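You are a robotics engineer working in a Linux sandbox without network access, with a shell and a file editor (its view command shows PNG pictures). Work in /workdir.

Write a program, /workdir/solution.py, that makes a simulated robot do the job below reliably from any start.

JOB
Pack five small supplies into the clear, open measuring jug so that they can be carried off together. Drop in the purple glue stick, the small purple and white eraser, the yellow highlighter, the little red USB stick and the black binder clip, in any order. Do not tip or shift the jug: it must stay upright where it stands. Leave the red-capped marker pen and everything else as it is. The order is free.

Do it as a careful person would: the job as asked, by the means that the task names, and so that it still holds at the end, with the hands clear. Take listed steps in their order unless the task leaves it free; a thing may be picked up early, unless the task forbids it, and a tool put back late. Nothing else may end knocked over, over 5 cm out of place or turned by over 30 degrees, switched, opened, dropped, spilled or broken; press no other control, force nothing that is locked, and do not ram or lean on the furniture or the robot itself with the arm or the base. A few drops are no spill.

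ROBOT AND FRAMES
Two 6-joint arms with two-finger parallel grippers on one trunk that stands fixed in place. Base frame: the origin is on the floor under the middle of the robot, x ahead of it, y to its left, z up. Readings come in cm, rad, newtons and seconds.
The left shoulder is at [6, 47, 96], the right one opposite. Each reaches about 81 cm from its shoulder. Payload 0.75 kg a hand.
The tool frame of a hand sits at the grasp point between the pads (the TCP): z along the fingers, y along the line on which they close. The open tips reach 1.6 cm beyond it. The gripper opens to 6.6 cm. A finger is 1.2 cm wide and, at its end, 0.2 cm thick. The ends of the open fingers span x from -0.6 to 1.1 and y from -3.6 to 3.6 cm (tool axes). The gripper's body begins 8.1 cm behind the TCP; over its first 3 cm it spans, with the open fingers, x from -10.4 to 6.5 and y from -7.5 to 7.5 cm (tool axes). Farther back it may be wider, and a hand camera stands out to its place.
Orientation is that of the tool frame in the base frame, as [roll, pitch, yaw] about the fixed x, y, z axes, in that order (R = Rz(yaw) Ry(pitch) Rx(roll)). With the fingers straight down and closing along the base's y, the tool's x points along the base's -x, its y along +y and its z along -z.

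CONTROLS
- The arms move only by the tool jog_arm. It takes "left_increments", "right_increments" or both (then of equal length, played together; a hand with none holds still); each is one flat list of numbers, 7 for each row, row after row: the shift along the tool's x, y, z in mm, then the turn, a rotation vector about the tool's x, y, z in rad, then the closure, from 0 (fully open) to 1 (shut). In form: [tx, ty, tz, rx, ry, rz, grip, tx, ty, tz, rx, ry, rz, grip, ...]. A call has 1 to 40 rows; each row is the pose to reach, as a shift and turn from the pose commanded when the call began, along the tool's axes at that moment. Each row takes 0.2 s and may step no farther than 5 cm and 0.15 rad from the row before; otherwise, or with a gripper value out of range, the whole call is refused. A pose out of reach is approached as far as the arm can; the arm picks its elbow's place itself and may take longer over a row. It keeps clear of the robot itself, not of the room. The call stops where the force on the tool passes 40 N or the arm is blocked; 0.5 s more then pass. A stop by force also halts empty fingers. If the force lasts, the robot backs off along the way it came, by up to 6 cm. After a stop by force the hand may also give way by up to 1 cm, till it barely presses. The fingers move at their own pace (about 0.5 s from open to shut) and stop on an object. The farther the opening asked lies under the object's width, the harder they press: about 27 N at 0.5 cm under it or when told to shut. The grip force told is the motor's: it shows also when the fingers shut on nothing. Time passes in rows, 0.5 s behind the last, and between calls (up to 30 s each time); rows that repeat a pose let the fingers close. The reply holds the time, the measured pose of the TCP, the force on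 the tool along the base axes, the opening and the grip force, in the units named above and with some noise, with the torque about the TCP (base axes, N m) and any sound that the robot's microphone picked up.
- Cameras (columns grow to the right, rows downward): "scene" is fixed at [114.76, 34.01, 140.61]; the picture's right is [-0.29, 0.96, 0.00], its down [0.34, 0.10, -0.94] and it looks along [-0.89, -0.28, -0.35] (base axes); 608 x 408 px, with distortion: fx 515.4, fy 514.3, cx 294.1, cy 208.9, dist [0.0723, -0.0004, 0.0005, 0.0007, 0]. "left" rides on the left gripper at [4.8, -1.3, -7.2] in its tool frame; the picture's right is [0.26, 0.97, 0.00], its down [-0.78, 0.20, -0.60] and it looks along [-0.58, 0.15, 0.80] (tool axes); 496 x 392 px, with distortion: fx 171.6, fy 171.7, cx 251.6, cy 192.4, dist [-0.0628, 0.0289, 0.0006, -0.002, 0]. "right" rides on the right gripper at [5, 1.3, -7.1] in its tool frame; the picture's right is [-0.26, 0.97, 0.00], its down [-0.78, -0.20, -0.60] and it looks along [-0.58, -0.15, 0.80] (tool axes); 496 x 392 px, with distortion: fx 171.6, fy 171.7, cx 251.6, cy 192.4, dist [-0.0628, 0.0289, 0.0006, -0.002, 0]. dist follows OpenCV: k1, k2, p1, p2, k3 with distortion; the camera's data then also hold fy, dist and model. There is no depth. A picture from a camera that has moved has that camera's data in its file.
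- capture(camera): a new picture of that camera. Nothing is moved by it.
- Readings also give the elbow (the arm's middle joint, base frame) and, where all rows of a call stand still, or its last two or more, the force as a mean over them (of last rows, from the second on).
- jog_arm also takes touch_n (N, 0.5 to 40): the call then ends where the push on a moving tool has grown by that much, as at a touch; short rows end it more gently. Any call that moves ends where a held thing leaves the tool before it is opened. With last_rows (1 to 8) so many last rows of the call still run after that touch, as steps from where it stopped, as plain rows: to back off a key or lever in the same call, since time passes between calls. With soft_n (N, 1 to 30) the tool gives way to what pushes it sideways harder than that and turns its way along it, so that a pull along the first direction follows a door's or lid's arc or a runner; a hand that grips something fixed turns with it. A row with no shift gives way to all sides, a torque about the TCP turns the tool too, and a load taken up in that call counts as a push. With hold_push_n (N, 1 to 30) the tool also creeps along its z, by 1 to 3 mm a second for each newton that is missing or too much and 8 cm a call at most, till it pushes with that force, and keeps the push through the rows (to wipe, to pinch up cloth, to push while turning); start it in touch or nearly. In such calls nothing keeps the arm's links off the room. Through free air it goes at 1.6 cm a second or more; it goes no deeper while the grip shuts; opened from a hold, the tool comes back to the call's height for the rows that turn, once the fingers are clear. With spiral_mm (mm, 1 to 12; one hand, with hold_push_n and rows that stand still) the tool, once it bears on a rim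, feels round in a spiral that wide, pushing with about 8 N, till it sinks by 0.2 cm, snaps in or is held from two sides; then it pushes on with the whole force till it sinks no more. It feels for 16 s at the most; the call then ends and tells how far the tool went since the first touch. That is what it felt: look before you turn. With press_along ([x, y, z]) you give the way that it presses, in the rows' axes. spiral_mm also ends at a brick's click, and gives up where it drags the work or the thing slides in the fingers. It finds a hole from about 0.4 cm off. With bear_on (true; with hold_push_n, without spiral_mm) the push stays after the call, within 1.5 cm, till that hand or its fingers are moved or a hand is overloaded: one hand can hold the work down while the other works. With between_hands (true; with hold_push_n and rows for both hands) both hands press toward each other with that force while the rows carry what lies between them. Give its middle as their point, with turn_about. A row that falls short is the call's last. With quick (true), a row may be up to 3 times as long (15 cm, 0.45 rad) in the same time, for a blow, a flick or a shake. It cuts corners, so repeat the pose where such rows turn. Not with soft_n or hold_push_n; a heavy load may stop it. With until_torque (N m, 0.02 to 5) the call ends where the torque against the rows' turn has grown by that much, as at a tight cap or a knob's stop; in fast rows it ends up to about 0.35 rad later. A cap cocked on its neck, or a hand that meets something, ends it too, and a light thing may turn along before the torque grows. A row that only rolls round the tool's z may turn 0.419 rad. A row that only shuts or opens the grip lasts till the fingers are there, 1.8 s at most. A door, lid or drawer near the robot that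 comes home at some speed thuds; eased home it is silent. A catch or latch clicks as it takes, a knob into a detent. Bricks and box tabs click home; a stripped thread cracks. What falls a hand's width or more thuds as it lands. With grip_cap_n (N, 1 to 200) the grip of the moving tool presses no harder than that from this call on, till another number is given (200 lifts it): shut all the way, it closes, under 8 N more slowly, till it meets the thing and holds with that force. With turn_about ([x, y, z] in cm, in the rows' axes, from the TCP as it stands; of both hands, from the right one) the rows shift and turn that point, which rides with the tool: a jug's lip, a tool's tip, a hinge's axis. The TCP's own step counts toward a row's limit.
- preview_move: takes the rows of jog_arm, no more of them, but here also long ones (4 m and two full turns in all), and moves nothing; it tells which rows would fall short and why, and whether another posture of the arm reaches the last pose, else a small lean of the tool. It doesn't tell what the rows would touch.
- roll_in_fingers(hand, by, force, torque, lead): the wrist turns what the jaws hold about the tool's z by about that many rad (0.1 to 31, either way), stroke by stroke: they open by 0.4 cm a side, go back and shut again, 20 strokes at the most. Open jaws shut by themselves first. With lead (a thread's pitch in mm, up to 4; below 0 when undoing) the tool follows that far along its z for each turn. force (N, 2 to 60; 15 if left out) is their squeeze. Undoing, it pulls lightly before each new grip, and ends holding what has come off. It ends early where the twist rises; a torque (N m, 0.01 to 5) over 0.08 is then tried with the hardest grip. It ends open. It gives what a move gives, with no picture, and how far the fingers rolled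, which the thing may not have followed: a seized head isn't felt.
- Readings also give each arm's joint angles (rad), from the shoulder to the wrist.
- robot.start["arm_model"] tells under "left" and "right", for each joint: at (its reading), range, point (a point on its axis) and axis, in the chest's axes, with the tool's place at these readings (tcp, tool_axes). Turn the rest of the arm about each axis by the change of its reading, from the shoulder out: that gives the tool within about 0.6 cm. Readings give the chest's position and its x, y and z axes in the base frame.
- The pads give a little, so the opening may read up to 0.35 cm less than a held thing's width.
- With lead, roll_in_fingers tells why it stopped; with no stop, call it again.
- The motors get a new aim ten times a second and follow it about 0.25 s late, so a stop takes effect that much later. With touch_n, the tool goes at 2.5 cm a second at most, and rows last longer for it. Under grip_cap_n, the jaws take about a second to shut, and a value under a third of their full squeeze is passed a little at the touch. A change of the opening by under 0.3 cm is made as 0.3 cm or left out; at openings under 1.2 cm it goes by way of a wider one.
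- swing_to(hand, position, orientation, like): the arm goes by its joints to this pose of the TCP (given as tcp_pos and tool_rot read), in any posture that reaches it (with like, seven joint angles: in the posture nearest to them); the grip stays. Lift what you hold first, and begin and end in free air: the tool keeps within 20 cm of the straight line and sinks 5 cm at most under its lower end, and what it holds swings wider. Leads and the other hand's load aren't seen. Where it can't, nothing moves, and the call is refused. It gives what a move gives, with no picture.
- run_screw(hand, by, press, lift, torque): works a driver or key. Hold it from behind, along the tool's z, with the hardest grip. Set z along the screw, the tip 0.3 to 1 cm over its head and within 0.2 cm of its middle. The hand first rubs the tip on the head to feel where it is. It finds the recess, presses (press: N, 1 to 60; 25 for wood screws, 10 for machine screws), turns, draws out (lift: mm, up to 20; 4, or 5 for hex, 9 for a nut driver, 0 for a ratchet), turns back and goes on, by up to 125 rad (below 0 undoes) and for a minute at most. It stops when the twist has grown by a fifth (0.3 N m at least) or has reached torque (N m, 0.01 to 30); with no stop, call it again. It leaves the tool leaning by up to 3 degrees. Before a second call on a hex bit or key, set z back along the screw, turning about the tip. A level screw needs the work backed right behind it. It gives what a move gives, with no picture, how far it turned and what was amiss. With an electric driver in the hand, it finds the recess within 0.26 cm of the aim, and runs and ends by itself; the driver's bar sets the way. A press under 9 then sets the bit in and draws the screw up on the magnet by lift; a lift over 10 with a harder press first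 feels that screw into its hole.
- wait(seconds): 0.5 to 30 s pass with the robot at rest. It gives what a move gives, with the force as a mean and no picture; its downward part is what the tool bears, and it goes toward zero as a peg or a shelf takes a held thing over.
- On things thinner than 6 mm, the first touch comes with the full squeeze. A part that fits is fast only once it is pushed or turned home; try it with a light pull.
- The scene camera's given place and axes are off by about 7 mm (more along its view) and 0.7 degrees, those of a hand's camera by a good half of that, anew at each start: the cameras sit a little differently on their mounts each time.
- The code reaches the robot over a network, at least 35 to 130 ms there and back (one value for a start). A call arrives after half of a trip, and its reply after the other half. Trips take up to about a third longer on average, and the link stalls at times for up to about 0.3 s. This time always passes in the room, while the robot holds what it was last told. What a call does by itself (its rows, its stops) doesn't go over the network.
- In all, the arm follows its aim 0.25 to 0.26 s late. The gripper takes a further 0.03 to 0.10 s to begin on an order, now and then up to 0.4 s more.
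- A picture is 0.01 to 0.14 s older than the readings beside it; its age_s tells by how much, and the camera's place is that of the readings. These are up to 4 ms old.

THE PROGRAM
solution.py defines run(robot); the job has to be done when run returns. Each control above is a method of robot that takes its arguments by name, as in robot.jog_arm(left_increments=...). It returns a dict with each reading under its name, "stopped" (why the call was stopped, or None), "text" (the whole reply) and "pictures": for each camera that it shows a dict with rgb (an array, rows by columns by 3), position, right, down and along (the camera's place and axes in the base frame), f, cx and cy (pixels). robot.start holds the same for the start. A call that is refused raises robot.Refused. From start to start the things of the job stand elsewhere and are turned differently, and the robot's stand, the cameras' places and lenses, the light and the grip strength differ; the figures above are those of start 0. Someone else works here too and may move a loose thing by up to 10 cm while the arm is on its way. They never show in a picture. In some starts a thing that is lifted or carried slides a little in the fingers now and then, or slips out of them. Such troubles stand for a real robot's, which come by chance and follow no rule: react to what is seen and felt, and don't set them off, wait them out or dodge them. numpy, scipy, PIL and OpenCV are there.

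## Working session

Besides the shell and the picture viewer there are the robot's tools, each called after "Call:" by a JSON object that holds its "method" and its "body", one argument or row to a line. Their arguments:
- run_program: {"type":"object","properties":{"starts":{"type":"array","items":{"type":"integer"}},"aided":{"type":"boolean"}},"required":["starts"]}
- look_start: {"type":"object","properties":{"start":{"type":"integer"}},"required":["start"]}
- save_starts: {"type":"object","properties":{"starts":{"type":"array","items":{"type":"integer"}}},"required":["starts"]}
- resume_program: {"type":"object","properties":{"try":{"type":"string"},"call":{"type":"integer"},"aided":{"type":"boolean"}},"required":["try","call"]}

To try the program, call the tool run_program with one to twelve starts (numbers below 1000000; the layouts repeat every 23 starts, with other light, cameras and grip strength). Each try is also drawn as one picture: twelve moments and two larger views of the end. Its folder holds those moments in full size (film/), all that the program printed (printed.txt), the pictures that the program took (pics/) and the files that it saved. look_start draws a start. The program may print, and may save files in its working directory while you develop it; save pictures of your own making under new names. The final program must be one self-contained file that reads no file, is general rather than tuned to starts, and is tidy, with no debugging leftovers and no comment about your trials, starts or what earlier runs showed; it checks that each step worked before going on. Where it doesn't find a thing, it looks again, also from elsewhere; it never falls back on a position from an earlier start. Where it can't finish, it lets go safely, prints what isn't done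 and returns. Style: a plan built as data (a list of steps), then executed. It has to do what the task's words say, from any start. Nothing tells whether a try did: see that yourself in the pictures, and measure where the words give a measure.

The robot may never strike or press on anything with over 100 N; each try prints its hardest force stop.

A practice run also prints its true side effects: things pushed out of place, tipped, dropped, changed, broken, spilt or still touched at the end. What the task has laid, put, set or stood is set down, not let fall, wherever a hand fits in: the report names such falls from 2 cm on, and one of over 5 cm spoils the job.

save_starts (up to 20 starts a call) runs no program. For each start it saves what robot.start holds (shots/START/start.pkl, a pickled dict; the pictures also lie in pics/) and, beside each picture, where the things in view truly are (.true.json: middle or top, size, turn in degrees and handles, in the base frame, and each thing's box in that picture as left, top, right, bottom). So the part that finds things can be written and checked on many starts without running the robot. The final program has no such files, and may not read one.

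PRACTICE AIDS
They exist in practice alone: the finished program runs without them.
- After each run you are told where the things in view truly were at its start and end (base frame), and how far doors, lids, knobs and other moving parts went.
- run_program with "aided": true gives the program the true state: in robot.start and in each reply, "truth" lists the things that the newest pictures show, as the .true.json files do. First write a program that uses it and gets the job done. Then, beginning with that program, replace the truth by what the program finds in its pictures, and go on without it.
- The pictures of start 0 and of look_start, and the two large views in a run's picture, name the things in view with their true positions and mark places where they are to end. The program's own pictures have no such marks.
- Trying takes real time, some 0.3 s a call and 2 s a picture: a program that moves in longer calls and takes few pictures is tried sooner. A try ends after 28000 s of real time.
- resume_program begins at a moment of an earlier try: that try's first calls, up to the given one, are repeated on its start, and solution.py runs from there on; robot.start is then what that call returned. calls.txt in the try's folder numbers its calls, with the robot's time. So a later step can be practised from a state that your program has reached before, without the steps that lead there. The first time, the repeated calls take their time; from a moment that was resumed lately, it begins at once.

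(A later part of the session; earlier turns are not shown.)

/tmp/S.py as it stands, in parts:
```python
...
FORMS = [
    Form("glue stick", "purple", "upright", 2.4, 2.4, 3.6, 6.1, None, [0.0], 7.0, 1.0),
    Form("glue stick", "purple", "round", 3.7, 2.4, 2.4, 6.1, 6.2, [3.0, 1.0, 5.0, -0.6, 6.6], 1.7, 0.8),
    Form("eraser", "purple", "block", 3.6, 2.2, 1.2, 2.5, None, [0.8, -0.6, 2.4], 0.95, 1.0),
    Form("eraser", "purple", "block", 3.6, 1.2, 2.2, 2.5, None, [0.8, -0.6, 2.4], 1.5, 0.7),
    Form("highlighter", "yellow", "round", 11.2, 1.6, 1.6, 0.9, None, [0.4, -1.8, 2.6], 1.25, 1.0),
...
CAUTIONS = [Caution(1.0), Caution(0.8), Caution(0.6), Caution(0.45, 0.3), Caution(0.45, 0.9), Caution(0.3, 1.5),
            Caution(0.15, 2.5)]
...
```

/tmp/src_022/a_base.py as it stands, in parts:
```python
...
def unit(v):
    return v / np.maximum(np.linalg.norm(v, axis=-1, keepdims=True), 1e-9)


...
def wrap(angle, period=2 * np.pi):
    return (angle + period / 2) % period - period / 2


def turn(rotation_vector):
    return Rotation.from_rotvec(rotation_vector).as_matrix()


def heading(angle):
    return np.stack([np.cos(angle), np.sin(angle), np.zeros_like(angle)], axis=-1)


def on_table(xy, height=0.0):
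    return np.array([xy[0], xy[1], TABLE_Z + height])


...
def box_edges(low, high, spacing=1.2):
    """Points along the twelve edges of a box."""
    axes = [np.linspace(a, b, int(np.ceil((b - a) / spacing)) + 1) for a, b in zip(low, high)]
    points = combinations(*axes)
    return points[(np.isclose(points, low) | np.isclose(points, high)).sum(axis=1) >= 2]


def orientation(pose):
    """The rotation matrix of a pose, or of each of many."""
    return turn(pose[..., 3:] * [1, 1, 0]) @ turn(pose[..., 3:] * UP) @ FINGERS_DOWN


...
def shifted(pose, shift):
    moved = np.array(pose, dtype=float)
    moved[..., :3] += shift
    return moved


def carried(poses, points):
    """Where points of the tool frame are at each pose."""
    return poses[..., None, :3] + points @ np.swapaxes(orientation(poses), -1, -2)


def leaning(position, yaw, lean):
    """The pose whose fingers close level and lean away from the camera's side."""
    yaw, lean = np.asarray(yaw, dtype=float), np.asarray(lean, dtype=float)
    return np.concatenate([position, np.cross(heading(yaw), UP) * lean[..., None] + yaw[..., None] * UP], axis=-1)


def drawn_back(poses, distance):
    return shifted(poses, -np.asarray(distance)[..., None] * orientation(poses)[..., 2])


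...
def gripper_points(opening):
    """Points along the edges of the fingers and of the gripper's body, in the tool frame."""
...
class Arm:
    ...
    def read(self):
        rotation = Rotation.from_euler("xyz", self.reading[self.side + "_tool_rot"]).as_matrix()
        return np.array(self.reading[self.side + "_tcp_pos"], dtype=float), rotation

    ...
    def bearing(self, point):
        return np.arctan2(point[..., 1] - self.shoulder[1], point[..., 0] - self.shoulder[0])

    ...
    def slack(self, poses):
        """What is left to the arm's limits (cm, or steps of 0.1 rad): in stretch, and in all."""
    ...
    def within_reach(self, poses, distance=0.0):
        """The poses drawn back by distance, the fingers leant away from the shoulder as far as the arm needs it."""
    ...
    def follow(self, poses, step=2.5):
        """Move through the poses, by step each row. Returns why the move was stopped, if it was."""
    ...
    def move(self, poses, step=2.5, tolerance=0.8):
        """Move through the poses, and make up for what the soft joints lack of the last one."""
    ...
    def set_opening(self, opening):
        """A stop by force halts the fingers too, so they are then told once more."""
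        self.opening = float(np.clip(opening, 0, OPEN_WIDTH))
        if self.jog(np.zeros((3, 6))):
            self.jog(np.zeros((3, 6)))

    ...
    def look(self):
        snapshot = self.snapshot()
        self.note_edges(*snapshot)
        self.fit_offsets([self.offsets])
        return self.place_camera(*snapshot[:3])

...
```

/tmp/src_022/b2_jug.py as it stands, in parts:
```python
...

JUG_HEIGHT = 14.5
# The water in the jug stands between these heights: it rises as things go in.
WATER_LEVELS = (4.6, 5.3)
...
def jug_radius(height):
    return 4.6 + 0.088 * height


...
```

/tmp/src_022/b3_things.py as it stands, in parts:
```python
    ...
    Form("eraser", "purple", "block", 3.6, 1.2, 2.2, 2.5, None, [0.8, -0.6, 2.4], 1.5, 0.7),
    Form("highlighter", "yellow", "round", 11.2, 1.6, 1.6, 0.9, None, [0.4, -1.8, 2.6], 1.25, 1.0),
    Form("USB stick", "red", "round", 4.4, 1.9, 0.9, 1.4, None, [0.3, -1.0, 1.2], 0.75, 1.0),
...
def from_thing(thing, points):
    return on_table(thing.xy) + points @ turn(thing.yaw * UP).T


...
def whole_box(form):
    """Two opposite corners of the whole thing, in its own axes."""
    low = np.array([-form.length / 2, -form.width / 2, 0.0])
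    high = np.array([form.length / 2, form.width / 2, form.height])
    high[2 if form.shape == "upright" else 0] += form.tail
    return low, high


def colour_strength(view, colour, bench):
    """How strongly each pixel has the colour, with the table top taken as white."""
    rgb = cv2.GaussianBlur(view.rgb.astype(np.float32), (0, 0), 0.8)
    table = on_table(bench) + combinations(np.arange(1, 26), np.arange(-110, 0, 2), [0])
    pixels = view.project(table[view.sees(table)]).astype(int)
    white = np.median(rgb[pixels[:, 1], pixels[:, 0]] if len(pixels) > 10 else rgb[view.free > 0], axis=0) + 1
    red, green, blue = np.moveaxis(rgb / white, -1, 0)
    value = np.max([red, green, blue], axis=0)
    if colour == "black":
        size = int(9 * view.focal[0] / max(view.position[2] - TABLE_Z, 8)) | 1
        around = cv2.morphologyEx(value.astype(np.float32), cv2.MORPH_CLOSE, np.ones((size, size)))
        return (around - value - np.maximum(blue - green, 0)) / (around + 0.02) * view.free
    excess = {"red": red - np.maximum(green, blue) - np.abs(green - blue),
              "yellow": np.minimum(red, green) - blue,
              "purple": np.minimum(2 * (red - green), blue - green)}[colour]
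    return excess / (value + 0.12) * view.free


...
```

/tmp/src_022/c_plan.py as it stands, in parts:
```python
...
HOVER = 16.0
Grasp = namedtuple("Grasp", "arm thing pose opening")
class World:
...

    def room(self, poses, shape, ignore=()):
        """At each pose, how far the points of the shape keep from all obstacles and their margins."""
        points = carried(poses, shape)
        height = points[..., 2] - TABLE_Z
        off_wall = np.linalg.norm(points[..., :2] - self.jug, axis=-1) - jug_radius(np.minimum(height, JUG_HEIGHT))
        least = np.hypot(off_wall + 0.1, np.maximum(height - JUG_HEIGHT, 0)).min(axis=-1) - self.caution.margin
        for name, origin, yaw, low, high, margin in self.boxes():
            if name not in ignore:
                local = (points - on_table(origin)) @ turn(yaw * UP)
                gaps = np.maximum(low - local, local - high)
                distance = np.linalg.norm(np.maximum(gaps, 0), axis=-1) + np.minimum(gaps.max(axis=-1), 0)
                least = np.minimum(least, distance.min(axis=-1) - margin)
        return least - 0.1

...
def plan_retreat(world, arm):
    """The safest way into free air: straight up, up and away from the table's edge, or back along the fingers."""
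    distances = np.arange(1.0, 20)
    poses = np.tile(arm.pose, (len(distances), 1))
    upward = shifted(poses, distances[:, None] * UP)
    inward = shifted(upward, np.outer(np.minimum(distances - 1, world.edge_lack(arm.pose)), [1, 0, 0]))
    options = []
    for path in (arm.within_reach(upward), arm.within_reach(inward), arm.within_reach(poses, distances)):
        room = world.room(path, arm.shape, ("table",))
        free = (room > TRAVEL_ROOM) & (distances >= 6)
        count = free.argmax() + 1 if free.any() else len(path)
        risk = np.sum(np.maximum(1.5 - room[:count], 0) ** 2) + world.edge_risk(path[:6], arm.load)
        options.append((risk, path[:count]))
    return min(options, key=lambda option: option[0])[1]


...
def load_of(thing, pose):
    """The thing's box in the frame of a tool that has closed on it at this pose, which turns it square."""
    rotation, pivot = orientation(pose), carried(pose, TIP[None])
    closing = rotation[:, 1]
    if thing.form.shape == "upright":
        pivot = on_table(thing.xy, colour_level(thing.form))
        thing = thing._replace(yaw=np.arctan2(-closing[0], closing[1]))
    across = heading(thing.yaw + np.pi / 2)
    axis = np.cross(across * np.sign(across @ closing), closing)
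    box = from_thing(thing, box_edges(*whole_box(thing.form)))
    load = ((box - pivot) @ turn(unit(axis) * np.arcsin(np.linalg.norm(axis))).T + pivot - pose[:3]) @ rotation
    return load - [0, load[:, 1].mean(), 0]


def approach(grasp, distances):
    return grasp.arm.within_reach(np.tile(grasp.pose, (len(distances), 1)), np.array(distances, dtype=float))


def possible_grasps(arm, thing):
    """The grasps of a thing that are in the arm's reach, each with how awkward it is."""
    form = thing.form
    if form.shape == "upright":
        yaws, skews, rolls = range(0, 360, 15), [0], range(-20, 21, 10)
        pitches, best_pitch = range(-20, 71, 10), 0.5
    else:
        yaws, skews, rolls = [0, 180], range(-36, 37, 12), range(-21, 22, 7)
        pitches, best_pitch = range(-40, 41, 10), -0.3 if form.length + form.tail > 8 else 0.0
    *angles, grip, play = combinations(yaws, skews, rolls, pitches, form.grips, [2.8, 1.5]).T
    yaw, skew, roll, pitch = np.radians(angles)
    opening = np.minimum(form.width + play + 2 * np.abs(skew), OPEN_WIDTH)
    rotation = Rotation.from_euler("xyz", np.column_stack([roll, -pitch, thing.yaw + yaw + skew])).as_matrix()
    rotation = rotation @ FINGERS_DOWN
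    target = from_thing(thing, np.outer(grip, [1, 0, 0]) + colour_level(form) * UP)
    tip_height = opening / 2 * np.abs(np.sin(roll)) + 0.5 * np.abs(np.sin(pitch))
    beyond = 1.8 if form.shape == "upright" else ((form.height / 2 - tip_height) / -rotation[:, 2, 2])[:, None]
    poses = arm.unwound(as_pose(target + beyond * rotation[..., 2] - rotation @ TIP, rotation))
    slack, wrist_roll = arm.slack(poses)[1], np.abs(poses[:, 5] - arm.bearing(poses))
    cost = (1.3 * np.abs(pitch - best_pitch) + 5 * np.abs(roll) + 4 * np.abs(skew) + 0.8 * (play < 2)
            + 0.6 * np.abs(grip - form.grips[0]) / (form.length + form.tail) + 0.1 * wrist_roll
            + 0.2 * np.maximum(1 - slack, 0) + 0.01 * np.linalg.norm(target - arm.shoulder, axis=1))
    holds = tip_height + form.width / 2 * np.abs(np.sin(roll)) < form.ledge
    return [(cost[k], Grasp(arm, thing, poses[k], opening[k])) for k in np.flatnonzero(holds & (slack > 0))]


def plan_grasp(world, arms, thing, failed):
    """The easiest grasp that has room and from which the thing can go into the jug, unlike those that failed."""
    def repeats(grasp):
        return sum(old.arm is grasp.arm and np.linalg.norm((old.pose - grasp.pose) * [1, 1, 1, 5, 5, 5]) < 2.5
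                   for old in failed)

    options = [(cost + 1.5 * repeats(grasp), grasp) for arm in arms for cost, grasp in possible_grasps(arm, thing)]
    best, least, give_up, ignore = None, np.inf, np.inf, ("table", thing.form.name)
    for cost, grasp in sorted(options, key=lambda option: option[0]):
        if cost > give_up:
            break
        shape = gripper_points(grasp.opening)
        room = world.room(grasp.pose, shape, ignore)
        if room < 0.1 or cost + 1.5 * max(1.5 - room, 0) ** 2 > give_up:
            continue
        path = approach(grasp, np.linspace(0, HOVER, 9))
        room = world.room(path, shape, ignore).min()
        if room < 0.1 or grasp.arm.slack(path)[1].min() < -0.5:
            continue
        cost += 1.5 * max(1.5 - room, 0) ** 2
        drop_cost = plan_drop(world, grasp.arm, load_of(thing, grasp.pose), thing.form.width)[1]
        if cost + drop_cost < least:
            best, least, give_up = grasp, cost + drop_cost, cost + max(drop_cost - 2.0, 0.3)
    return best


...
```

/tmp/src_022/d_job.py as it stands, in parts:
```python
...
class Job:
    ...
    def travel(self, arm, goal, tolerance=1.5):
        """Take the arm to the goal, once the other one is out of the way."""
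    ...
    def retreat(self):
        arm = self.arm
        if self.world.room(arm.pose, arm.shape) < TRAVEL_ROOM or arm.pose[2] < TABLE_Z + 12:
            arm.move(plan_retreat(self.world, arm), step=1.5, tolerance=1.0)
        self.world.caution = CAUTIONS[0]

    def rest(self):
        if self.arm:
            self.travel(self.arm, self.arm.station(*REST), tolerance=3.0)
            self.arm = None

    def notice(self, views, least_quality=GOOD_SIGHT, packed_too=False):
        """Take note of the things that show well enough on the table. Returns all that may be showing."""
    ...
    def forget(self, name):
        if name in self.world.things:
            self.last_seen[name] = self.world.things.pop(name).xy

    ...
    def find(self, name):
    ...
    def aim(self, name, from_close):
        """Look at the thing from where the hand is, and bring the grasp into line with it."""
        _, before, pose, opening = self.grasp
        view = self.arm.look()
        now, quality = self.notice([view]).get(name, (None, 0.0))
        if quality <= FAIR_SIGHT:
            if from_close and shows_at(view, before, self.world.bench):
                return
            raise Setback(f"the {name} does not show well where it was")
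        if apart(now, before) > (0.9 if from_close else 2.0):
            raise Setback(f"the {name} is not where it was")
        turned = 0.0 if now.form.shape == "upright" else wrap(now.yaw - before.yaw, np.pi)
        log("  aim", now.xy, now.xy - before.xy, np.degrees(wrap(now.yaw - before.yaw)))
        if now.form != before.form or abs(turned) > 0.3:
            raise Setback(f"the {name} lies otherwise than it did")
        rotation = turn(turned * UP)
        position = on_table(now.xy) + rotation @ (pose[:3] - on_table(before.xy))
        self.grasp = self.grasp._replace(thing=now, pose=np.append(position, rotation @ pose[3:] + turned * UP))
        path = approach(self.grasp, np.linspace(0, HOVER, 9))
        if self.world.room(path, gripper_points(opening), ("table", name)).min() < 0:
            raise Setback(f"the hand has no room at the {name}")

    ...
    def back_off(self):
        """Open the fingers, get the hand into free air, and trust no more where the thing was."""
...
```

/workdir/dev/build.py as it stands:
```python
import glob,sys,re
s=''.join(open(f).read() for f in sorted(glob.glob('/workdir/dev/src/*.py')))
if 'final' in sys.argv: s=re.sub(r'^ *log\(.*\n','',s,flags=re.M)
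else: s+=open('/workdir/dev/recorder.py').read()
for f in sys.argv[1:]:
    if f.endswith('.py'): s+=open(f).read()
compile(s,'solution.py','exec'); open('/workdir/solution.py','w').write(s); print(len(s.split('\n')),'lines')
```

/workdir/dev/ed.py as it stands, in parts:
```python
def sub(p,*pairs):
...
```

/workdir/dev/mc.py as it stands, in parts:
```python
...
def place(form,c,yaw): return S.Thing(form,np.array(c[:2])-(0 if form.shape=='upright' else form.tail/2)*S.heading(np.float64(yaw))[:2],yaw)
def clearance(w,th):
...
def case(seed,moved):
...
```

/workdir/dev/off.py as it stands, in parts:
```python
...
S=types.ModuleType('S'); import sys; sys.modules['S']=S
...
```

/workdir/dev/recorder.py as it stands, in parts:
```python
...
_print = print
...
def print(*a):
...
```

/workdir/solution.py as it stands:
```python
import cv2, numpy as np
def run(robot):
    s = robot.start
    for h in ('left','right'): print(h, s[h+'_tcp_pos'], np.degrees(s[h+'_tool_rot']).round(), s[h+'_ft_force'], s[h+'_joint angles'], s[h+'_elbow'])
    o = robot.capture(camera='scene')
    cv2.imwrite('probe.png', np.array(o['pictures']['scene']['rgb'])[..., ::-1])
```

Call:
{"method": "resume_program", "body": {
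  "try": "023_start4607",
  "call": 104,
  "aided": true
}}

```text
start 4607: the program ran to its end; ended at 215 s after 1 calls; force stops 0; side effects: jug was pushed out of place; highlighter is still touched; picture: runs/026_start4607/film.png
truly, at the start (base frame, cm): glue stick middle [54.5, 3.8, 89.8], turned -113.0 degrees; measuring jug middle [41.0, -7.9, 92.2], turned 2.0 degrees; eraser middle [33.3, 4.5, 85.6], turned -121.0 degrees; highlighter middle [52.4, -37.4, 85.8], turned -59.0 degrees; usb stick middle [46.1, -24.2, 85.4], turned 135.0 degrees; binder clip middle [37.7, -25.6, 85.8], turned -25.0 degrees; marker pen middle [44.0, 22.0, 85.9], turned 0.0 degrees
truly, at the end (base frame, cm): glue stick middle [54.5, 3.8, 89.8], turned -113.0 degrees; measuring jug middle [44.6, 5.6, 92.2], turned 13.0 degrees; eraser middle [33.3, 4.5, 85.6], turned -121.0 degrees; highlighter middle [42.4, -15.1, 105.8], turned -128.0 degrees; usb stick middle [45.3, -22.4, 85.4], turned 136.0 degrees; binder clip middle [37.7, -25.6, 85.8], turned -25.0 degrees; blank ballpoint pen middle [64.9, -16.5, 86.2], turned -90.0 degrees; blank ballpoint pen middle [64.9, -19.6, 86.2], turned 90.0 degrees; blank ballpoint pen middle [64.9, -13.6, 86.2], turned 90.0 degrees; blank ballpoint pen middle [64.9, -22.5, 86.2], turned -90.0 degrees; pen tray middle [65.5, -15.0, 85.5], turned -90.0 degrees; blank ballpoint pen middle [64.9, -10.5, 86.2], turned -90.0 degrees; blank ballpoint pen middle [64.9, -7.5, 86.2], turned -90.0 degrees; pen case lid middle [61.8, 6.0, 86.9], turned to -0.0 degrees (shut 0.0, open 100.0); pen button middle [71.8, -16.5, 86.0], slid to -0.0 (shut 0.0, open 0.5); pen button middle [71.8, -19.6, 86.0], slid to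 -0.0 (shut 0.0, open 0.5)
truly, parts that move: pen case lid turns from 0 (shut) to 100 (open) degrees: -0 at the start, -0 to -0 on the way, -0 at the end; pen button slides from 0 (shut) to 5 (open) mm: -0 at the start, -0 to -0 on the way, -0 at the end
left [27.94, 42.26, 114.05] [178.  -0. 179.] [2.4, -1.0, -0.1] [0.25, -0.4, 0.0, 1.698, -0.042, 1.855, 0.215] [-0.01, 48.49, 125.99]
right [40.6, -16.8, 107.65] [-179.   26. -131.] [14.1, 10.0, 5.9] [0.695, 0.042, 0.0, 1.532, 0.058, 1.117, -0.162] [11.49, -42.39, 125.71]
```

Call:
{"method": "resume_program", "body": {
  "try": "023_start4607",
  "call": 97,
  "aided": true
}}

```text
start 4607: the program ran to its end; ended at 200 s after 1 calls; force stops 0; side effects: none; picture: runs/027_start4607/film.png
truly, at the start (base frame, cm): glue stick middle [54.5, 3.8, 89.8], turned -113.0 degrees; measuring jug middle [41.0, -7.9, 92.2], turned 2.0 degrees; eraser middle [33.3, 4.5, 85.6], turned -121.0 degrees; highlighter middle [52.4, -37.4, 85.8], turned -59.0 degrees; usb stick middle [46.1, -24.2, 85.4], turned 135.0 degrees; binder clip middle [37.7, -25.6, 85.8], turned -25.0 degrees; marker pen middle [44.0, 22.0, 85.9], turned 0.0 degrees
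truly, at the end (base frame, cm): glue stick middle [54.5, 3.8, 89.8], turned -113.0 degrees; measuring jug middle [41.0, -7.9, 92.2], turned 2.0 degrees; eraser middle [33.3, 4.5, 85.6], turned -121.0 degrees; highlighter middle [41.6, -13.9, 85.8], turned 0.0 degrees; usb stick middle [45.3, -22.4, 85.4], turned 136.0 degrees; binder clip middle [37.7, -25.6, 85.8], turned -25.0 degrees; blank ballpoint pen middle [64.9, -16.5, 86.2], turned -90.0 degrees; blank ballpoint pen middle [64.9, -19.6, 86.2], turned 90.0 degrees; pen tray middle [65.5, -15.0, 85.5], turned -90.0 degrees; blank ballpoint pen middle [64.9, -13.6, 86.2], turned 90.0 degrees; blank ballpoint pen middle [64.9, -22.5, 86.2], turned -90.0 degrees; blank ballpoint pen middle [64.9, -10.5, 86.2], turned -90.0 degrees; blank ballpoint pen middle [64.9, -7.5, 86.2], turned -90.0 degrees; pen button middle [71.8, -16.5, 86.0], slid to -0.0 (shut 0.0, open 0.5); pen button middle [71.8, -19.6, 86.0], slid to -0.0 (shut 0.0, open 0.5); pen button middle [71.8, -13.6, 86.0], slid to -0.0 (shut 0.0, open 0.5)
truly, parts that move: pen case lid turns from 0 (shut) to 100 (open) degrees: -0 at the start, -0 to -0 on the way, -0 at the end; pen case lid turns from 0 (shut) to 100 (open) degrees: -0 at the start, -0 to -0 on the way, -0 at the end; pen case lid turns from 0 (shut) to 100 (open) degrees: -0 at the start, -0 to -0 on the way, -0 at the end; pen button slides from 0 (shut) to 5 (open) mm: -0 at the start, -0 to -0 on the way, -0 at the end
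left [28.0, 42.23, 114.01] [178.  -0. 179.] [2.1, -1.0, -0.1] [0.25, -0.398, 0.0, 1.698, -0.042, 1.855, 0.215] [0.0, 48.51, 126.0]
right [43.82, -16.95, 92.45] [-159.   19.  -38.] [0.6, -1.4, 6.0] [0.492, 0.354, 0.0, 1.63, 0.538, 1.0, -2.189] [20.1, -39.42, 122.11]
```

Call:
{"method": "resume_program", "body": {
  "try": "023_start4607",
  "call": 98,
  "aided": true
}}

```text
start 4607: the program ran to its end; ended at 202 s after 1 calls; force stops 0; side effects: none; picture: runs/028_start4607/film.png
truly, at the start (base frame, cm): glue stick middle [54.5, 3.8, 89.8], turned -113.0 degrees; measuring jug middle [41.0, -7.9, 92.2], turned 2.0 degrees; eraser middle [33.3, 4.5, 85.6], turned -121.0 degrees; highlighter middle [52.4, -37.4, 85.8], turned -59.0 degrees; usb stick middle [46.1, -24.2, 85.4], turned 135.0 degrees; binder clip middle [37.7, -25.6, 85.8], turned -25.0 degrees; marker pen middle [44.0, 22.0, 85.9], turned 0.0 degrees
truly, at the end (base frame, cm): glue stick middle [54.5, 3.8, 89.8], turned -113.0 degrees; measuring jug middle [41.0, -7.9, 92.2], turned 2.0 degrees; eraser middle [33.3, 4.5, 85.6], turned -121.0 degrees; highlighter middle [41.6, -13.9, 85.8], turned 0.0 degrees; usb stick middle [45.3, -22.4, 85.4], turned 136.0 degrees; binder clip middle [37.7, -25.6, 85.8], turned -25.0 degrees; blank ballpoint pen middle [64.9, -16.5, 86.2], turned -90.0 degrees; pen tray middle [65.5, -15.0, 85.5], turned -90.0 degrees; blank ballpoint pen middle [64.9, -13.6, 86.2], turned 90.0 degrees; blank ballpoint pen middle [64.9, -19.6, 86.2], turned 90.0 degrees; blank ballpoint pen middle [64.9, -10.5, 86.2], turned -90.0 degrees; blank ballpoint pen middle [64.9, -22.5, 86.2], turned -90.0 degrees; blank ballpoint pen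 middle [64.9, -7.5, 86.2], turned -90.0 degrees; pen button middle [71.8, -16.5, 86.0], slid to -0.0 (shut 0.0, open 0.5); pen button middle [71.8, -13.6, 86.0], slid to -0.0 (shut 0.0, open 0.5); pen case lid middle [61.8, 6.0, 86.9], turned to -0.0 degrees (shut 0.0, open 100.0)
truly, parts that move: pen button slides from 0 (shut) to 5 (open) mm: -0 at the start, -0 to -0 on the way, -0 at the end; pen case lid turns from 0 (shut) to 100 (open) degrees: -0 at the start, -0 to -0 on the way, -0 at the end
left [27.96, 42.26, 114.03] [178.  -0. 179.] [2.8, -1.0, 0.0] [0.25, -0.398, 0.0, 1.698, -0.042, 1.855, 0.215] [-0.01, 48.49, 125.99]
right [43.8, -15.65, 89.63] [-158.   19.  -36.] [0.3, -1.4, 5.9] [0.515, 0.415, 0.0, 1.639, 0.567, 0.935, -2.234] [21.29, -38.39, 121.11]
```

Call:
{"method": "resume_program", "body": {
  "try": "023_start4607",
  "call": 99,
  "aided": true
}}

```text
start 4607: the program ran to its end; ended at 204 s after 1 calls; force stops 0; side effects: none; picture: runs/029_start4607/film.png
truly, at the start (base frame, cm): glue stick middle [54.5, 3.8, 89.8], turned -113.0 degrees; measuring jug middle [41.0, -7.9, 92.2], turned 2.0 degrees; eraser middle [33.3, 4.5, 85.6], turned -121.0 degrees; highlighter middle [52.4, -37.4, 85.8], turned -59.0 degrees; usb stick middle [46.1, -24.2, 85.4], turned 135.0 degrees; binder clip middle [37.7, -25.6, 85.8], turned -25.0 degrees; marker pen middle [44.0, 22.0, 85.9], turned 0.0 degrees
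truly, at the end (base frame, cm): glue stick middle [54.5, 3.8, 89.8], turned -113.0 degrees; measuring jug middle [41.0, -7.9, 92.2], turned 2.0 degrees; eraser middle [33.3, 4.5, 85.6], turned -121.0 degrees; highlighter middle [41.6, -13.9, 85.8], turned 0.0 degrees; usb stick middle [45.3, -22.4, 85.4], turned 136.0 degrees; binder clip middle [37.7, -25.6, 85.8], turned -25.0 degrees; pen tray middle [65.5, -15.0, 85.5], turned -90.0 degrees; blank ballpoint pen middle [64.9, -13.6, 86.2], turned 90.0 degrees; blank ballpoint pen middle [64.9, -16.5, 86.2], turned -90.0 degrees; blank ballpoint pen middle [64.9, -10.5, 86.2], turned -90.0 degrees; blank ballpoint pen middle [64.9, -19.6, 86.2], turned 90.0 degrees; blank ballpoint pen middle [64.9, -7.5, 86.2], turned -90.0 degrees; blank ballpoint pen middle [64.9, -22.5, 86.2], turned -90.0 degrees; pen case lid middle [61.8, 6.0, 86.9], turned to -0.0 degrees (shut 0.0, open 100.0); pen case middle [62.0, 6.0, 85.8], turned -90.0 degrees; pen button middle [71.8, -13.6, 86.0], slid to -0.0 (shut 0.0, open 0.5)
truly, parts that move: pen button slides from 0 (shut) to 5 (open) mm: -0 at the start, -0 to -0 on the way, -0 at the end; pen case lid turns from 0 (shut) to 100 (open) degrees: -0 at the start, -0 to -0 on the way, -0 at the end
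left [27.96, 42.25, 114.03] [178.  -0. 179.] [2.7, -1.0, 0.0] [0.25, -0.4, 0.0, 1.698, -0.042, 1.855, 0.215] [-0.01, 48.49, 125.99]
right [43.59, -14.39, 87.47] [-159.   19.  -37.] [-6.6, -8.5, 13.9] [0.545, 0.463, 0.0, 1.639, 0.581, 0.881, -2.227] [21.99, -37.29, 120.21]
```

```bash
cd /workdir/dev; python build.py final; cat mc.py; cat lib.py | head -40; nproc
```

```text
1429 lines
# Monte Carlo of planning: jittered layouts, optionally with one thing moved
import sys,pickle,glob,types,time,numpy as np
from off import S
np.set_printoptions(precision=1,suppress=True,linewidth=200)
F={'glue stick':0,'eraser':2,'highlighter':4,'usb stick':5,'marker pen':7,'binder clip':8}
def layouts():
    try: return pickle.load(open('/tmp/lay.pkl','rb'))
    except: pass
    out=[]
    for i in range(23):
        L=pickle.load(open((glob.glob('/workdir/runs/00[89]_start%d/log.pkl'%i) or glob.glob('/workdir/runs/019_start%d/log.pkl'%(i+23)))[0],'rb')); T={}
        for n,k,o in L[:30]:
            for t in o.get('truth',[]): T.setdefault(t['name'],t)
        out.append((T,{k:v for k,v in L[0][2].items() if k!='pictures'}))
    pickle.dump(out,open('/tmp/lay.pkl','wb')); return out
def place(form,c,yaw): return S.Thing(form,np.array(c[:2])-(0 if form.shape=='upright' else form.tail/2)*S.heading(np.float64(yaw))[:2],yaw)
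def clearance(w,th):
    P=S.from_thing(th,S.box_edges(*S.whole_box(th.form),0.5)); h=P[:,2]-85
    c=(np.linalg.norm(P[:,:2]-w.jug,axis=1)-S.jug_radius(h)).min(); who='jug'
    for name,o,yaw,lo,hi,m in w.boxes():
        if name in('table',th.form.name): continue
        l=(P-S.on_table(o))@S.turn(yaw*S.UP); d=np.linalg.norm(np.maximum(np.maximum(lo-l,l-hi),0),axis=1).min()
        if d<c: c,who=d,name
    return (c,who) if P[:,0].min()>w.bench[0]+0.3 else (-1,'edge')
def case(seed,moved):
    rng=np.random.default_rng(seed); T,St=LAY[seed%23]; w=S.World(); m=np.array(T['marker pen']['centre'][:2]); w.bench=m+[-14,31]
    J=T['measuring jug']; a=rng.uniform(-np.pi,np.pi); w.jug=np.array(J['centre'][:2])-1.4*S.heading(np.float64(a))[:2]; w.handles=a+np.radians([-6,0,6])
    w.things['marker pen']=place(S.FORMS[7],m,np.pi); cs={}
    for n,k in F.items():
        if k==7: continue
        for _ in range(500):
            c=T[n]['centre'][:2]+rng.uniform(-4,4,2); th=place(S.FORMS[k],c,rng.uniform(-np.pi,np.pi))
            if clearance(w,th)[0]>1.4 and np.linalg.norm(c-J['centre'][:2])>12 and c[0]-w.bench[0]<25.3: break
        w.things[th.form.name]=th; cs[th.form.name]=c
    name=S.SUPPLIES[(seed//23)%5]; th=w.things[name]
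    if moved==2: name='glue stick'; th=w.things[name]._replace(form=S.FORMS[1])
    while moved:
        th=place(th.form,cs[name]+rng.uniform(5,10+8*(moved==2))*S.heading(np.float64(rng.uniform(0,7)))[:2],w.things[name].yaw+rng.uniform(-.4,.4))
        if clearance(w,th)[0]>0.2: break
    w.things[name]=th
    for n in S.SUPPLIES[:S.SUPPLIES.index(name)]: del w.things[n]; w.packed.append(n)
    return w,[S.Arm(types.SimpleNamespace(start=St),h) for h in('left','right')],th
LAY=layouts()
def one(a):
    seed,moved=a; w,arms,th=case(seed,moved); t=time.time()
    for w.caution in S.CAUTIONS[::6]:
        if S.plan_grasp(w,arms,th,[]): return seed,True,time.time()-t
    return seed,False,time.time()-t
if __name__=='__main__':
    from multiprocessing import Pool
    for moved in(0,1,2):
        with Pool(2) as p: R=p.map(one,[(s,moved) for s in range(int(sys.argv[1]))])
        bad=[s for s,ok,t in R if not ok]; print('moved',moved,'infeasible',len(bad),'of',len(R),'time',np.percentile([r[2] for r in R],[50,90,100]))
        for s in bad:
            w,arms,th=case(s,moved); print('  ',s,th.form.name,(th.xy-w.bench)*[1,-1],'x %.0f'%th.xy[0],round(np.degrees(S.wrap(th.yaw))),'%.1f %s'%clearance(w,th),'from jug',th.xy-w.jug)
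import json,pickle,numpy as np,cv2
from scipy.spatial.transform import Rotation as Rot
from scipy.optimize import least_squares
np.set_printoptions(precision=2,suppress=True,linewidth=200)
def camR(p): return np.array([p['right'],p['down'],p['along']]).T
def proj(p,P,R=None,C=None):
    R=camR(p) if R is None else R; C=np.array(p['position']) if C is None else C
    q=(np.atleast_2d(P)-C)@R
    x=q[:,0]/q[:,2]; y=q[:,1]/q[:,2]; k1,k2,p1,p2,k3=p['dist']; r2=x*x+y*y
    g=1+k1*r2+k2*r2*r2+k3*r2**3
    return np.c_[p['f']*(x*g+2*p1*x*y+p2*(r2+2*x*x))+p['cx'],p['fy']*(y*g+p1*(r2+2*y*y)+2*p2*x*y)+p['cy']]
def corners(t):
    s=np.array(t['size'])/2; c=np.array([[a,b,d] for a in(-1,1) for b in(-1,1) for d in(-1,1)])*s
    return Rot.from_euler('z',t['yaw'],degrees=True).apply(c)+t['centre']
def toolpose(s,h): return np.array(s[h+'_tcp_pos']),Rot.from_euler('xyz',s[h+'_tool_rot']).as_matrix()
def ortho(p,R=None,C=None,z=85,xr=(20,90),yr=(-60,55),s=8):
    X,Y=np.meshgrid(np.arange(xr[0],xr[1],1/s),np.arange(yr[0],yr[1],1/s),indexing='ij')
    P=np.c_[X.ravel(),Y.ravel(),np.full(X.size,z)]
    R=camR(p) if R is None else R; C=np.array(p['position']) if C is None else C
    u=proj(p,P,R,C); u[((P-C)@R)[:,2]<1]=-9
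    u=np.clip(u,-9,9999).astype('f4').reshape(X.shape+(2,))
    return cv2.remap(p['rgb'],u[...,0],u[...,1],cv2.INTER_LINEAR)
def rays(p,uv):
    K=np.array([[p['f'],0,p['cx']],[0,p['fy'],p['cy']],[0,0,1]])
    n=cv2.undistortPointsIter(np.array(uv,float).reshape(-1,1,2),K,np.array(p['dist'],float),None,None,(3,30,1e-6)).reshape(-1,2)
    return np.c_[n,np.ones(len(n))]
def fk(m,q,chest=(0,0,96.),frames=False):
    R=np.eye(3); t=np.zeros(3); F=[]
    for a,pt,ax,qq in zip(m['at'],m['point'],m['axis'],q):
        ax=np.array(ax); n=np.linalg.norm(ax)
        if n==0: continue
        F.append((R@pt+t+chest,R@ax/n))
        D=Rot.from_rotvec(ax/n*(qq-a)).as_matrix(); pt=np.array(pt)
        t=R@(pt-D@pt)+t; R=R@D
    o=(R@m['tcp']+t+chest, R@np.array(m['tool_axes']).T)
    return o+(F,) if frames else o
def save(n,im): cv2.imwrite('/workdir/pics/'+n+'.png',np.ascontiguousarray(im[:,:,::-1]) if im.ndim==3 else im)
def grid(ims,n):
    ims=list(ims)
    while len(ims)%n: ims.append(np.zeros_like(ims[0]))
2
```

```bash
cd /workdir/dev; cat off.py; cat > mc2.py <<'E'
# things lying near the jug
from mc import *
def case2(seed):
    w,arms,th=case(seed,0); rng=np.random.default_rng(seed+999)
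    form=S.FORMS[1] if th.form.name=='glue stick' else th.form
    want=rng.choice([0.2,0.2,1.0,2.0])
    while True:
        b=rng.uniform(-np.pi,np.pi); c=w.jug+rng.uniform(5,12)*S.heading(np.float64(b))[:2]
        side=1 if form.name in('glue stick','eraser') else -1
        if side*(c-w.jug)[1]<-1: continue
        t=place(form,c,rng.uniform(-np.pi,np.pi) if rng.random()<0.5 else b+rng.choice([-1,1])*np.pi/2+rng.normal(0,.2))
        cl,who=clearance(w,t)
        if who=='jug' and abs(cl-want)<0.2: break
    w.things[form.name]=t
    return w,arms,t
def gap(w,P):
    h=P[...,2]-85
    return np.hypot(np.maximum(np.linalg.norm(P[...,:2]-w.jug,axis=-1)-S.jug_radius(np.minimum(h,14.5)),0),np.maximum(h-14.5,0)).min()+min(0,np.where(h<14.5,np.linalg.norm(P[...,:2]-w.jug,axis=-1)-S.jug_radius(h),9).min())
def one(seed):
    w,arms,th=case2(seed); t=time.time(); before=clearance(w,th)[0]
    for k in (0,2,5):
        w.caution=S.CAUTIONS[k]
        g=S.plan_grasp(w,arms,th,[])
        if g: break
    else: return seed,th.form.name,-1,before,0,0,0,0,time.time()-t
    load=S.load_of(th,g.pose); del w.things[th.form.name]
    arm=g.arm; fake=types.SimpleNamespace(pose=g.pose,load=load,shape=np.vstack([S.gripper_points(0),load]),within_reach=arm.within_reach,slack=arm.slack)
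    path=S.plan_retreat(w,fake)
    cl=S.orientation(g.pose)[:,1]; skew=np.degrees(S.wrap(np.arctan2(cl[1],cl[0])-np.pi/2-th.yaw,np.pi))
    return seed,th.form.name,k,before,gap(w,S.carried(g.pose,load)),gap(w,S.carried(path,load)),gap(w,S.carried(path,S.gripper_points(th.form.width))),skew,time.time()-t
if __name__=='__main__':
    from multiprocessing import Pool
    seeds=[s for s in range(int(sys.argv[1])) if len(sys.argv)<3 or str((s//23)%5) in sys.argv[2]]
    with Pool(2) as p: R=p.map(one,seeds,1)
    for n in S.SUPPLIES:
        r=[x for x in R if x[1]==n]
        if not r: continue
        print(n,len(r),'levels',[sum(x[2]==k for x in r) for k in(0,2,5,-1)],'swing into jug',[(x[0],round(float(x[4]),1)) for x in r if x[4]<-0.1],'lift into jug',[(x[0],round(float(x[5]),1)) for x in r if x[5]<-0.1 and x[4]>=-0.1],'infeasible',[x[0] for x in r if x[2]<0],'t %.1f'%np.mean([x[-1] for x in r]))
E
time OMP_NUM_THREADS=1 timeout 560 python mc2.py 115
```

```text
from lib import *
import glob,types,time
S=types.ModuleType('S'); import sys; sys.modules['S']=S
src=''.join(open(f).read() for f in sorted(glob.glob('/workdir/dev/src/*.py'))); open('/tmp/S.py','w').write(src)
exec(compile(src,'/tmp/S.py','exec'),S.__dict__)
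S.Arm.snapshot=lambda a,p:(S.View(p,a.side),*a.read(),a.width)
def load(i,h,use=(0,1,2,3,4)):
    V,T,St=views(i,h); a=S.Arm(types.SimpleNamespace(start=St),h); sn=[]
    for p,s in V: a.reading=s; sn.append(a.snapshot(p))
    a.calibrate([sn[k] for k in use]); o1=a.offsets.copy()
    for k in range(len(sn)):
        if k not in use: a.note_edges(*sn[k])
    a.fit_offsets([a.offsets])
    return a,[a.place_camera(*s[:3]) for s in sn],T,sn,o1,St
if __name__=='__main__':
    mounts=pickle.load(open('mounts.pkl','rb')); rots=pickle.load(open('rots.pkl','rb')); D={}
    for i in range(12):
        for h in('left','right'):
            t=time.time(); a,V,T,sn,o1,St=load(i,h)
            e=[np.degrees(Rot.from_matrix(a.misreading(s[1],s[2],7)).as_rotvec()-r['w']) for s,r in zip(sn,rots[i,h])]
            print(i,h,a.mount[0]-mounts[i,h][0]-[.25,0,0],np.degrees(a.offsets),'d %.2f'%np.degrees(abs(a.offsets-o1).max()),np.median(np.abs(e),0),'%.1f'%(time.time()-t))
            for v,s in zip(V,sn): v.tool=s[1:3]; v.sk=a.skeleton(*s[1:3]); v.off=a.offsets; v.sh=a.shoulder
            D[i,h]=V
        Lg=pickle.load(open(f'/workdir/runs/003_start{i}/log.pkl','rb'))
        D[i,'scene']=[S.scene_view(Lg[-1]['pictures']['scene'])]; D[i,'T']=T
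    pickle.dump(D,open('/tmp/views.pkl','wb'))
highlighter 23 levels [11, 2, 3, 7] swing into jug [(0, -2.3), (1, -3.8), (2, -0.2), (3, -3.1), (6, -2.9), (7, -2.7), (9, -0.3), (15, -2.9), (16, -3.2), (18, -1.0), (19, -0.9)] lift into jug [] infeasible [4, 8, 11, 12, 13, 20, 22] t 5.5
glue stick 23 levels [20, 1, 2, 0] swing into jug [(24, -2.6), (25, -2.5), (27, -1.0), (29, -0.1), (33, -1.9), (36, -1.3), (37, -3.5), (38, -2.1), (39, -4.6), (40, -1.2), (45, -4.5)] lift into jug [] infeasible [] t 4.9
eraser 23 levels [7, 3, 2, 11] swing into jug [(48, -2.6), (52, -1.8), (55, -0.2), (60, -1.6), (63, -1.0)] lift into jug [] infeasible [46, 47, 49, 50, 53, 54, 57, 61, 62, 64, 65] t 3.9
USB stick 23 levels [6, 3, 2, 12] swing into jug [(72, -1.3), (73, -0.2), (74, -2.5), (76, -0.6), (84, -1.8), (85, -2.4), (86, -1.5), (90, -2.3)] lift into jug [] infeasible [69, 70, 71, 75, 77, 80, 82, 83, 87, 88, 89, 91] t 4.4
binder clip 23 levels [9, 1, 5, 8] swing into jug [(96, -2.2), (101, -1.9), (109, -0.8)] lift into jug [] infeasible [92, 95, 99, 100, 102, 103, 107, 110] t 1.0
real	3m50.828s
user	7m28.773s
sys	0m0.877s
```

```bash
cd /workdir/dev; cat > near.py <<'E'
import glob,re,numpy as np
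size={'glue stick':(9.7,2.4),'eraser':(6.1,2.2),'highlighter':(12.1,1.6),'usb stick':(5.8,1.9),'binder clip':(5.3,3.2),'marker pen':(13.3,1.8)}
n=0;out={'slip':[],'moved':[]};jm=0
for f in sorted(glob.glob('/workdir/runs/*/log.txt')):
    L=open(f).read().split('\n'); first={}; jug=None; seen=set(); slip=False; last={}
    if not any('truth' in l for l in L): continue
    n+=1
    for l in L:
        if 'left the tool' in l: slip=True
        m=re.search(r'truth (.*?) \[(.*)\]',l)
        if not m: continue
        name=m[1]; p=np.array(m[2].split(),float)
        if 'jug' in name:
            a=np.radians(p[3]); j=p[:2]-1.4*np.array([np.cos(a),np.sin(a)])
            if jug is not None and np.linalg.norm(j-jug)>1.5: print('jug moved',f.split('/')[3],l[:10],(j-jug).round(1))
            jug=j; continue
        first.setdefault(name,p)
        if jug is None or np.linalg.norm(p[:2]-first[name][:2])<2.5 or np.linalg.norm(p[:2]-jug)<4.5: continue
        up=name=='glue stick' and abs(p[2]-89.8)<0.15
        if p[2]<86.7 or up:
            a=np.radians(p[3]); d=jug-p[:2]; loc=np.abs([d@[np.cos(a),np.sin(a)],d@[-np.sin(a),np.cos(a)]])
            s=(2.4,2.4) if up else size[name]
            last[name]=(round(float(np.linalg.norm(np.maximum(loc-np.array(s)/2,0))-4.7),1),last.get(name,(0,slip))[1],p[2]<80)
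    for k,(g,s,fl) in last.items(): out['slip' if s else 'moved'].append((g,k[:3]+('FLOOR' if fl else ''),f.split('/')[3].replace('_start',':')))
print(n)
for k,v in out.items(): print(k,len(v),' '.join('%.1f %s %s,'%x for x in sorted(v)))
E
python near.py; grep -l "left the tool" ../runs/*/log.txt ../runs/*/printed.txt | sed 's/.*start//;s/\/.*//' | sort -n | uniq | tr '\n' ' '
```

```text
97
slip 2 7.2 era 019:37, 17.6 hig 011:31,
moved 61 -2.1 glu 012:48, 0.4 usb 010:8, 0.9 hig 014:55, 1.4 glu 015:71, 1.7 usb 014:69, 3.4 usb 014:57, 3.8 hig 011:32, 3.9 glu 013:48, 4.1 glu 015:77, 4.3 era 015:77, 4.3 era 016:79, 5.2 era 015:73, 5.2 hig 019:40, 5.6 glu 013:46, 5.7 glu 014:56, 5.8 bin 014:57, 6.9 era 014:56, 7.3 bin 015:76, 7.8 glu 013:51, 8.4 era 019:44, 8.7 glu 015:72, 8.7 hig 016:96, 9.1 era 012:49, 9.6 era 020:60, 9.9 glu 012:49, 10.1 glu 015:74, 10.3 glu 015:76, 10.6 bin 012:50, 10.8 glu 013:54, 11.0 usb 009:10, 12.0 bin 015:73, 12.5 glu 013:52, 12.6 hig 021:126, 12.9 era 013:54, 13.1 era 019:36, 13.2 hig 013:46, 13.8 hig 012:50, 13.9 glu 015:70, 14.3 hig 013:53, 14.4 usbFLOOR 012:49, 14.6 era 016:97, 16.5 usb 008:0, 16.6 era 015:71, 18.7 bin 010:5, 19.1 bin 015:74, 22.6 glu 015:52, 22.7 bin 012:48, 24.1 bin 020:64, 24.7 bin 013:48, 25.0 eraFLOOR 015:52, 26.4 hig 013:54, 26.6 hig 011:24, 27.1 hig 011:23, 27.2 hig 009:7, 27.3 hig 010:2, 27.4 bin 020:66, 31.3 bin 012:46, 32.9 bin 015:77, 33.8 bin 019:16, 34.0 bin 013:54, 108.2 eraFLOOR 015:70,
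2 9 21 27 28 31 37 46 51 4607 
```

```bash
cd /workdir/dev; python - <<'E'
from ed import *
sub('src/c_plan.py',
'''    def room(self, poses, shape, ignore=()):
        """At each pose, how far the points of the shape keep from all obstacles and their margins."""
        points = carried(poses, shape)
        height''','''    def room(self, poses, shape, ignore=()):
        return self.clearance(carried(poses, shape), ignore)

    def clearance(self, points, ignore=()):
        """How far a set of points, or each of many sets, keeps from all obstacles and their margins."""
        height''',
'''    """The safest way into free air: straight up, up and away from the table's edge, or back along the fingers."""''',
'''    """The safest way into free air: up, up and off the table's edge or the jug, or back along the fingers."""''',
'''    options = []
    for path in (arm.within_reach(upward), arm.within_reach(inward), arm.within_reach(poses, distances)):''',
'''    outward = shifted(upward, np.outer(np.minimum(distances / 2, 3), np.append(unit(arm.pose[:2] - world.jug), 0)))
    options = []
    for path in (*map(arm.within_reach, (upward, inward, outward)), arm.within_reach(poses, distances)):''',
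'''def possible_grasps(''','''def grasp_room(world, grasp):
    """The room of the hand on its way in, and that of the thing as the closing fingers swing it round."""
    _, thing, pose, opening = grasp
    ignore = ("table", thing.form.name)
    way_in = world.room(approach(grasp, np.linspace(0, HOVER, 9)), gripper_points(opening), ignore).min()
    lacking_anyway = max(0.2 - world.clearance(box_of(thing), ignore), 0)
    return min(way_in, world.room(pose, load_of(thing, pose), ignore) + lacking_anyway)


def possible_grasps(''',
'''    box = from_thing(thing, box_edges(*whole_box(thing.form)))
    load = ((box - pivot) @ turn(unit(axis) * np.arcsin(np.linalg.norm(axis))).T + pivot - pose[:3]) @ rotation
''','''    swing = turn(unit(axis) * np.arcsin(np.linalg.norm(axis)))
    load = ((box_of(thing) - pivot) @ swing.T + pivot - pose[:3]) @ rotation
''',
'''0.6 * np.abs(grip - form.grips[0]) / (form.length + form.tail) +''','''4 * ((grip - form.grips[0]) / (form.length + form.tail)) ** 2 +''',
'''        shape = gripper_points(grasp.opening)
        room = world.room(grasp.pose, shape, ignore)
''','''        room = world.room(grasp.pose, gripper_points(grasp.opening), ("table", thing.form.name))
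''',
'''        path = approach(grasp, np.linspace(0, HOVER, 9))
        room = world.room(path, shape, ignore).min()
        if room < 0.1 or grasp.arm.slack(path)[1].min() < -0.5:''','''        room = grasp_room(world, grasp)
        if room < 0.1 or grasp.arm.slack(approach(grasp, np.linspace(0, HOVER, 9)))[1].min() < -0.5:''',
'''    best, least, give_up, ignore = None, np.inf, np.inf, ("table", thing.form.name)''','''    best, least, give_up = None, np.inf, np.inf''')
sub('src/b3_things.py','[0.4, -1.8, 2.6], 1.25','[0.4, -1.8, 2.6, -4.0, 4.8], 1.25',
'''def colour_strength(''','''def box_of(thing):
    return from_thing(thing, box_edges(*whole_box(thing.form)))


def colour_strength(''')
sub('src/d_job.py','''        path = approach(self.grasp, np.linspace(0, HOVER, 9))
        if self.world.room(path, gripper_points(opening), ("table", name)).min() < 0:''','''        if grasp_room(self.world, self.grasp) < 0:''',
'_, before, pose, opening = self.grasp','_, before, pose, _ = self.grasp')
E
time OMP_NUM_THREADS=1 timeout 570 python mc2.py 115
```

```text
highlighter 23 levels [12, 6, 1, 4] swing into jug [(1, -3.9)] lift into jug [] infeasible [3, 4, 8, 12] t 8.8
glue stick 23 levels [17, 2, 3, 1] swing into jug [(38, -4.2), (39, -4.1), (45, -4.0)] lift into jug [] infeasible [27] t 7.7
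eraser 23 levels [6, 2, 2, 13] swing into jug [(48, -2.6), (55, -1.0)] lift into jug [] infeasible [46, 47, 49, 50, 52, 53, 54, 57, 60, 61, 62, 64, 65] t 4.5
USB stick 23 levels [4, 1, 3, 15] swing into jug [(74, -2.5), (90, -1.7)] lift into jug [] infeasible [69, 70, 71, 75, 77, 80, 82, 83, 84, 85, 86, 87, 88, 89, 91] t 4.9
binder clip 23 levels [5, 3, 5, 10] swing into jug [] lift into jug [] infeasible [92, 95, 96, 99, 100, 101, 102, 103, 107, 110] t 1.2
real	5m15.354s
user	9m46.684s
sys	0m1.308s
```

```bash
cd /workdir/dev; python - <<'E'
from ed import *
sub('src/c_plan.py',
'''        least = np.hypot(off_wall + 0.1, np.maximum(height - JUG_HEIGHT, 0)).min(axis=-1) - self.caution.margin
''','''        off_jug = np.where(height < JUG_FLOOR, off_wall, np.hypot(off_wall + 0.1, np.maximum(height - JUG_HEIGHT, 0)))
        least = off_jug.min(axis=-1) - self.caution.margin
''')
sub('src/b2_jug.py','JUG_HEIGHT = 14.5\n','JUG_FLOOR, JUG_HEIGHT = 0.7, 14.5\n')
E
cat > x_drag.py <<'E'

# experiment: drag things by pressing the shut fingertips on them
def _run(robot):
    job = Job(robot)
    for s in SURVEY: s.action(job, *s.arguments)
    def true(name):
        for t in robot.capture(camera=job.arm.side)['truth']:
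            if t['name'] == name.lower(): return np.array([*t['centre'], t['yaw']])
        return np.full(4, np.nan)
    for name, way, lean, mode in CASES:
        try:
            job.find(name); thing = job.world.things[name]
            arm = job.arms['left' if thing.xy[1] > 0 else 'right']
            d = heading(np.radians(np.float64(way)))
            top = on_table(thing.xy, thing.form.height + 0.5 * np.sin(lean))
            pose = leaning(top, arm.bearing(thing.xy), lean); pose = shifted(pose, -orientation(pose) @ TIP)
            job.grasp = Grasp(arm, thing, pose, 0.0); job.target = name
            job.travel(arm, approach(job.grasp, [HOVER])[0], tolerance=0.8); arm.set_opening(0.0)
            job.notice([arm.look()]); now = job.world.things[name]; pose = shifted(pose, np.append(now.xy - thing.xy, 0)); job.grasp = Grasp(arm, now, pose, 0.0)
            a = true(name)
            arm.move(approach(job.grasp, [10, 4, 2.6]), step=1.2, tolerance=0.25)
            touching = shifted(pose, -0.9 * TOUCH / arm.stiffness * UP)
            arm.follow([drawn_back(pose, 0.3), touching], step=0.4)
            f0 = arm.push; z0 = arm.pose[2] - pose[2]; p0 = arm.pose
            if mode == 'pos':
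                arm.follow([touching, shifted(touching, 5 * d)], step=0.5)
            else:
                R = arm.read()[1]
                rows = np.zeros((10, 7)); rows[:, :3] = np.outer(np.arange(1, 11) * 5, d) @ R; rows[:, 6] = 1
                arm.reading = robot.jog_arm(**{arm.side + '_increments': rows.ravel().tolist()}, hold_push_n=mode, press_along=(-UP @ R).tolist())
            f1 = arm.reading[arm.side + '_ft_force']; p1 = arm.pose; st = arm.reading['stopped']
            arm.move(arm.within_reach(np.array([shifted(arm.pose, 3 * UP), shifted(arm.pose, 12 * UP)])), step=1.2, tolerance=2)
            b = true(name)
            _print(name[:3], way, mode, 'z %.1f F %.0f' % (z0, f0), np.round(f1), 'tip', (p1 - p0)[:3].round(1), 'thing', (b - a).round(1), st or '')
            job.grasp = None; job.forget(name); job.retreat()
        except Exception as e:
            _print(name, 'ERR', repr(e)); job.grasp = None; job.back_off()
    job.rest()
CASES = [('eraser', 90, .6, 'pos'), ('eraser', 0, .6, 4), ('USB stick', -90, .6, 'pos'), ('USB stick', 0, .6, 4), ('binder clip', -90, .6, 'pos'), ('binder clip', 0, .6, 4), ('highlighter', -45, .6, 'pos'), ('highlighter', 45, .6, 4)]
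E
python build.py x_drag.py
```

```text
1536 lines
```

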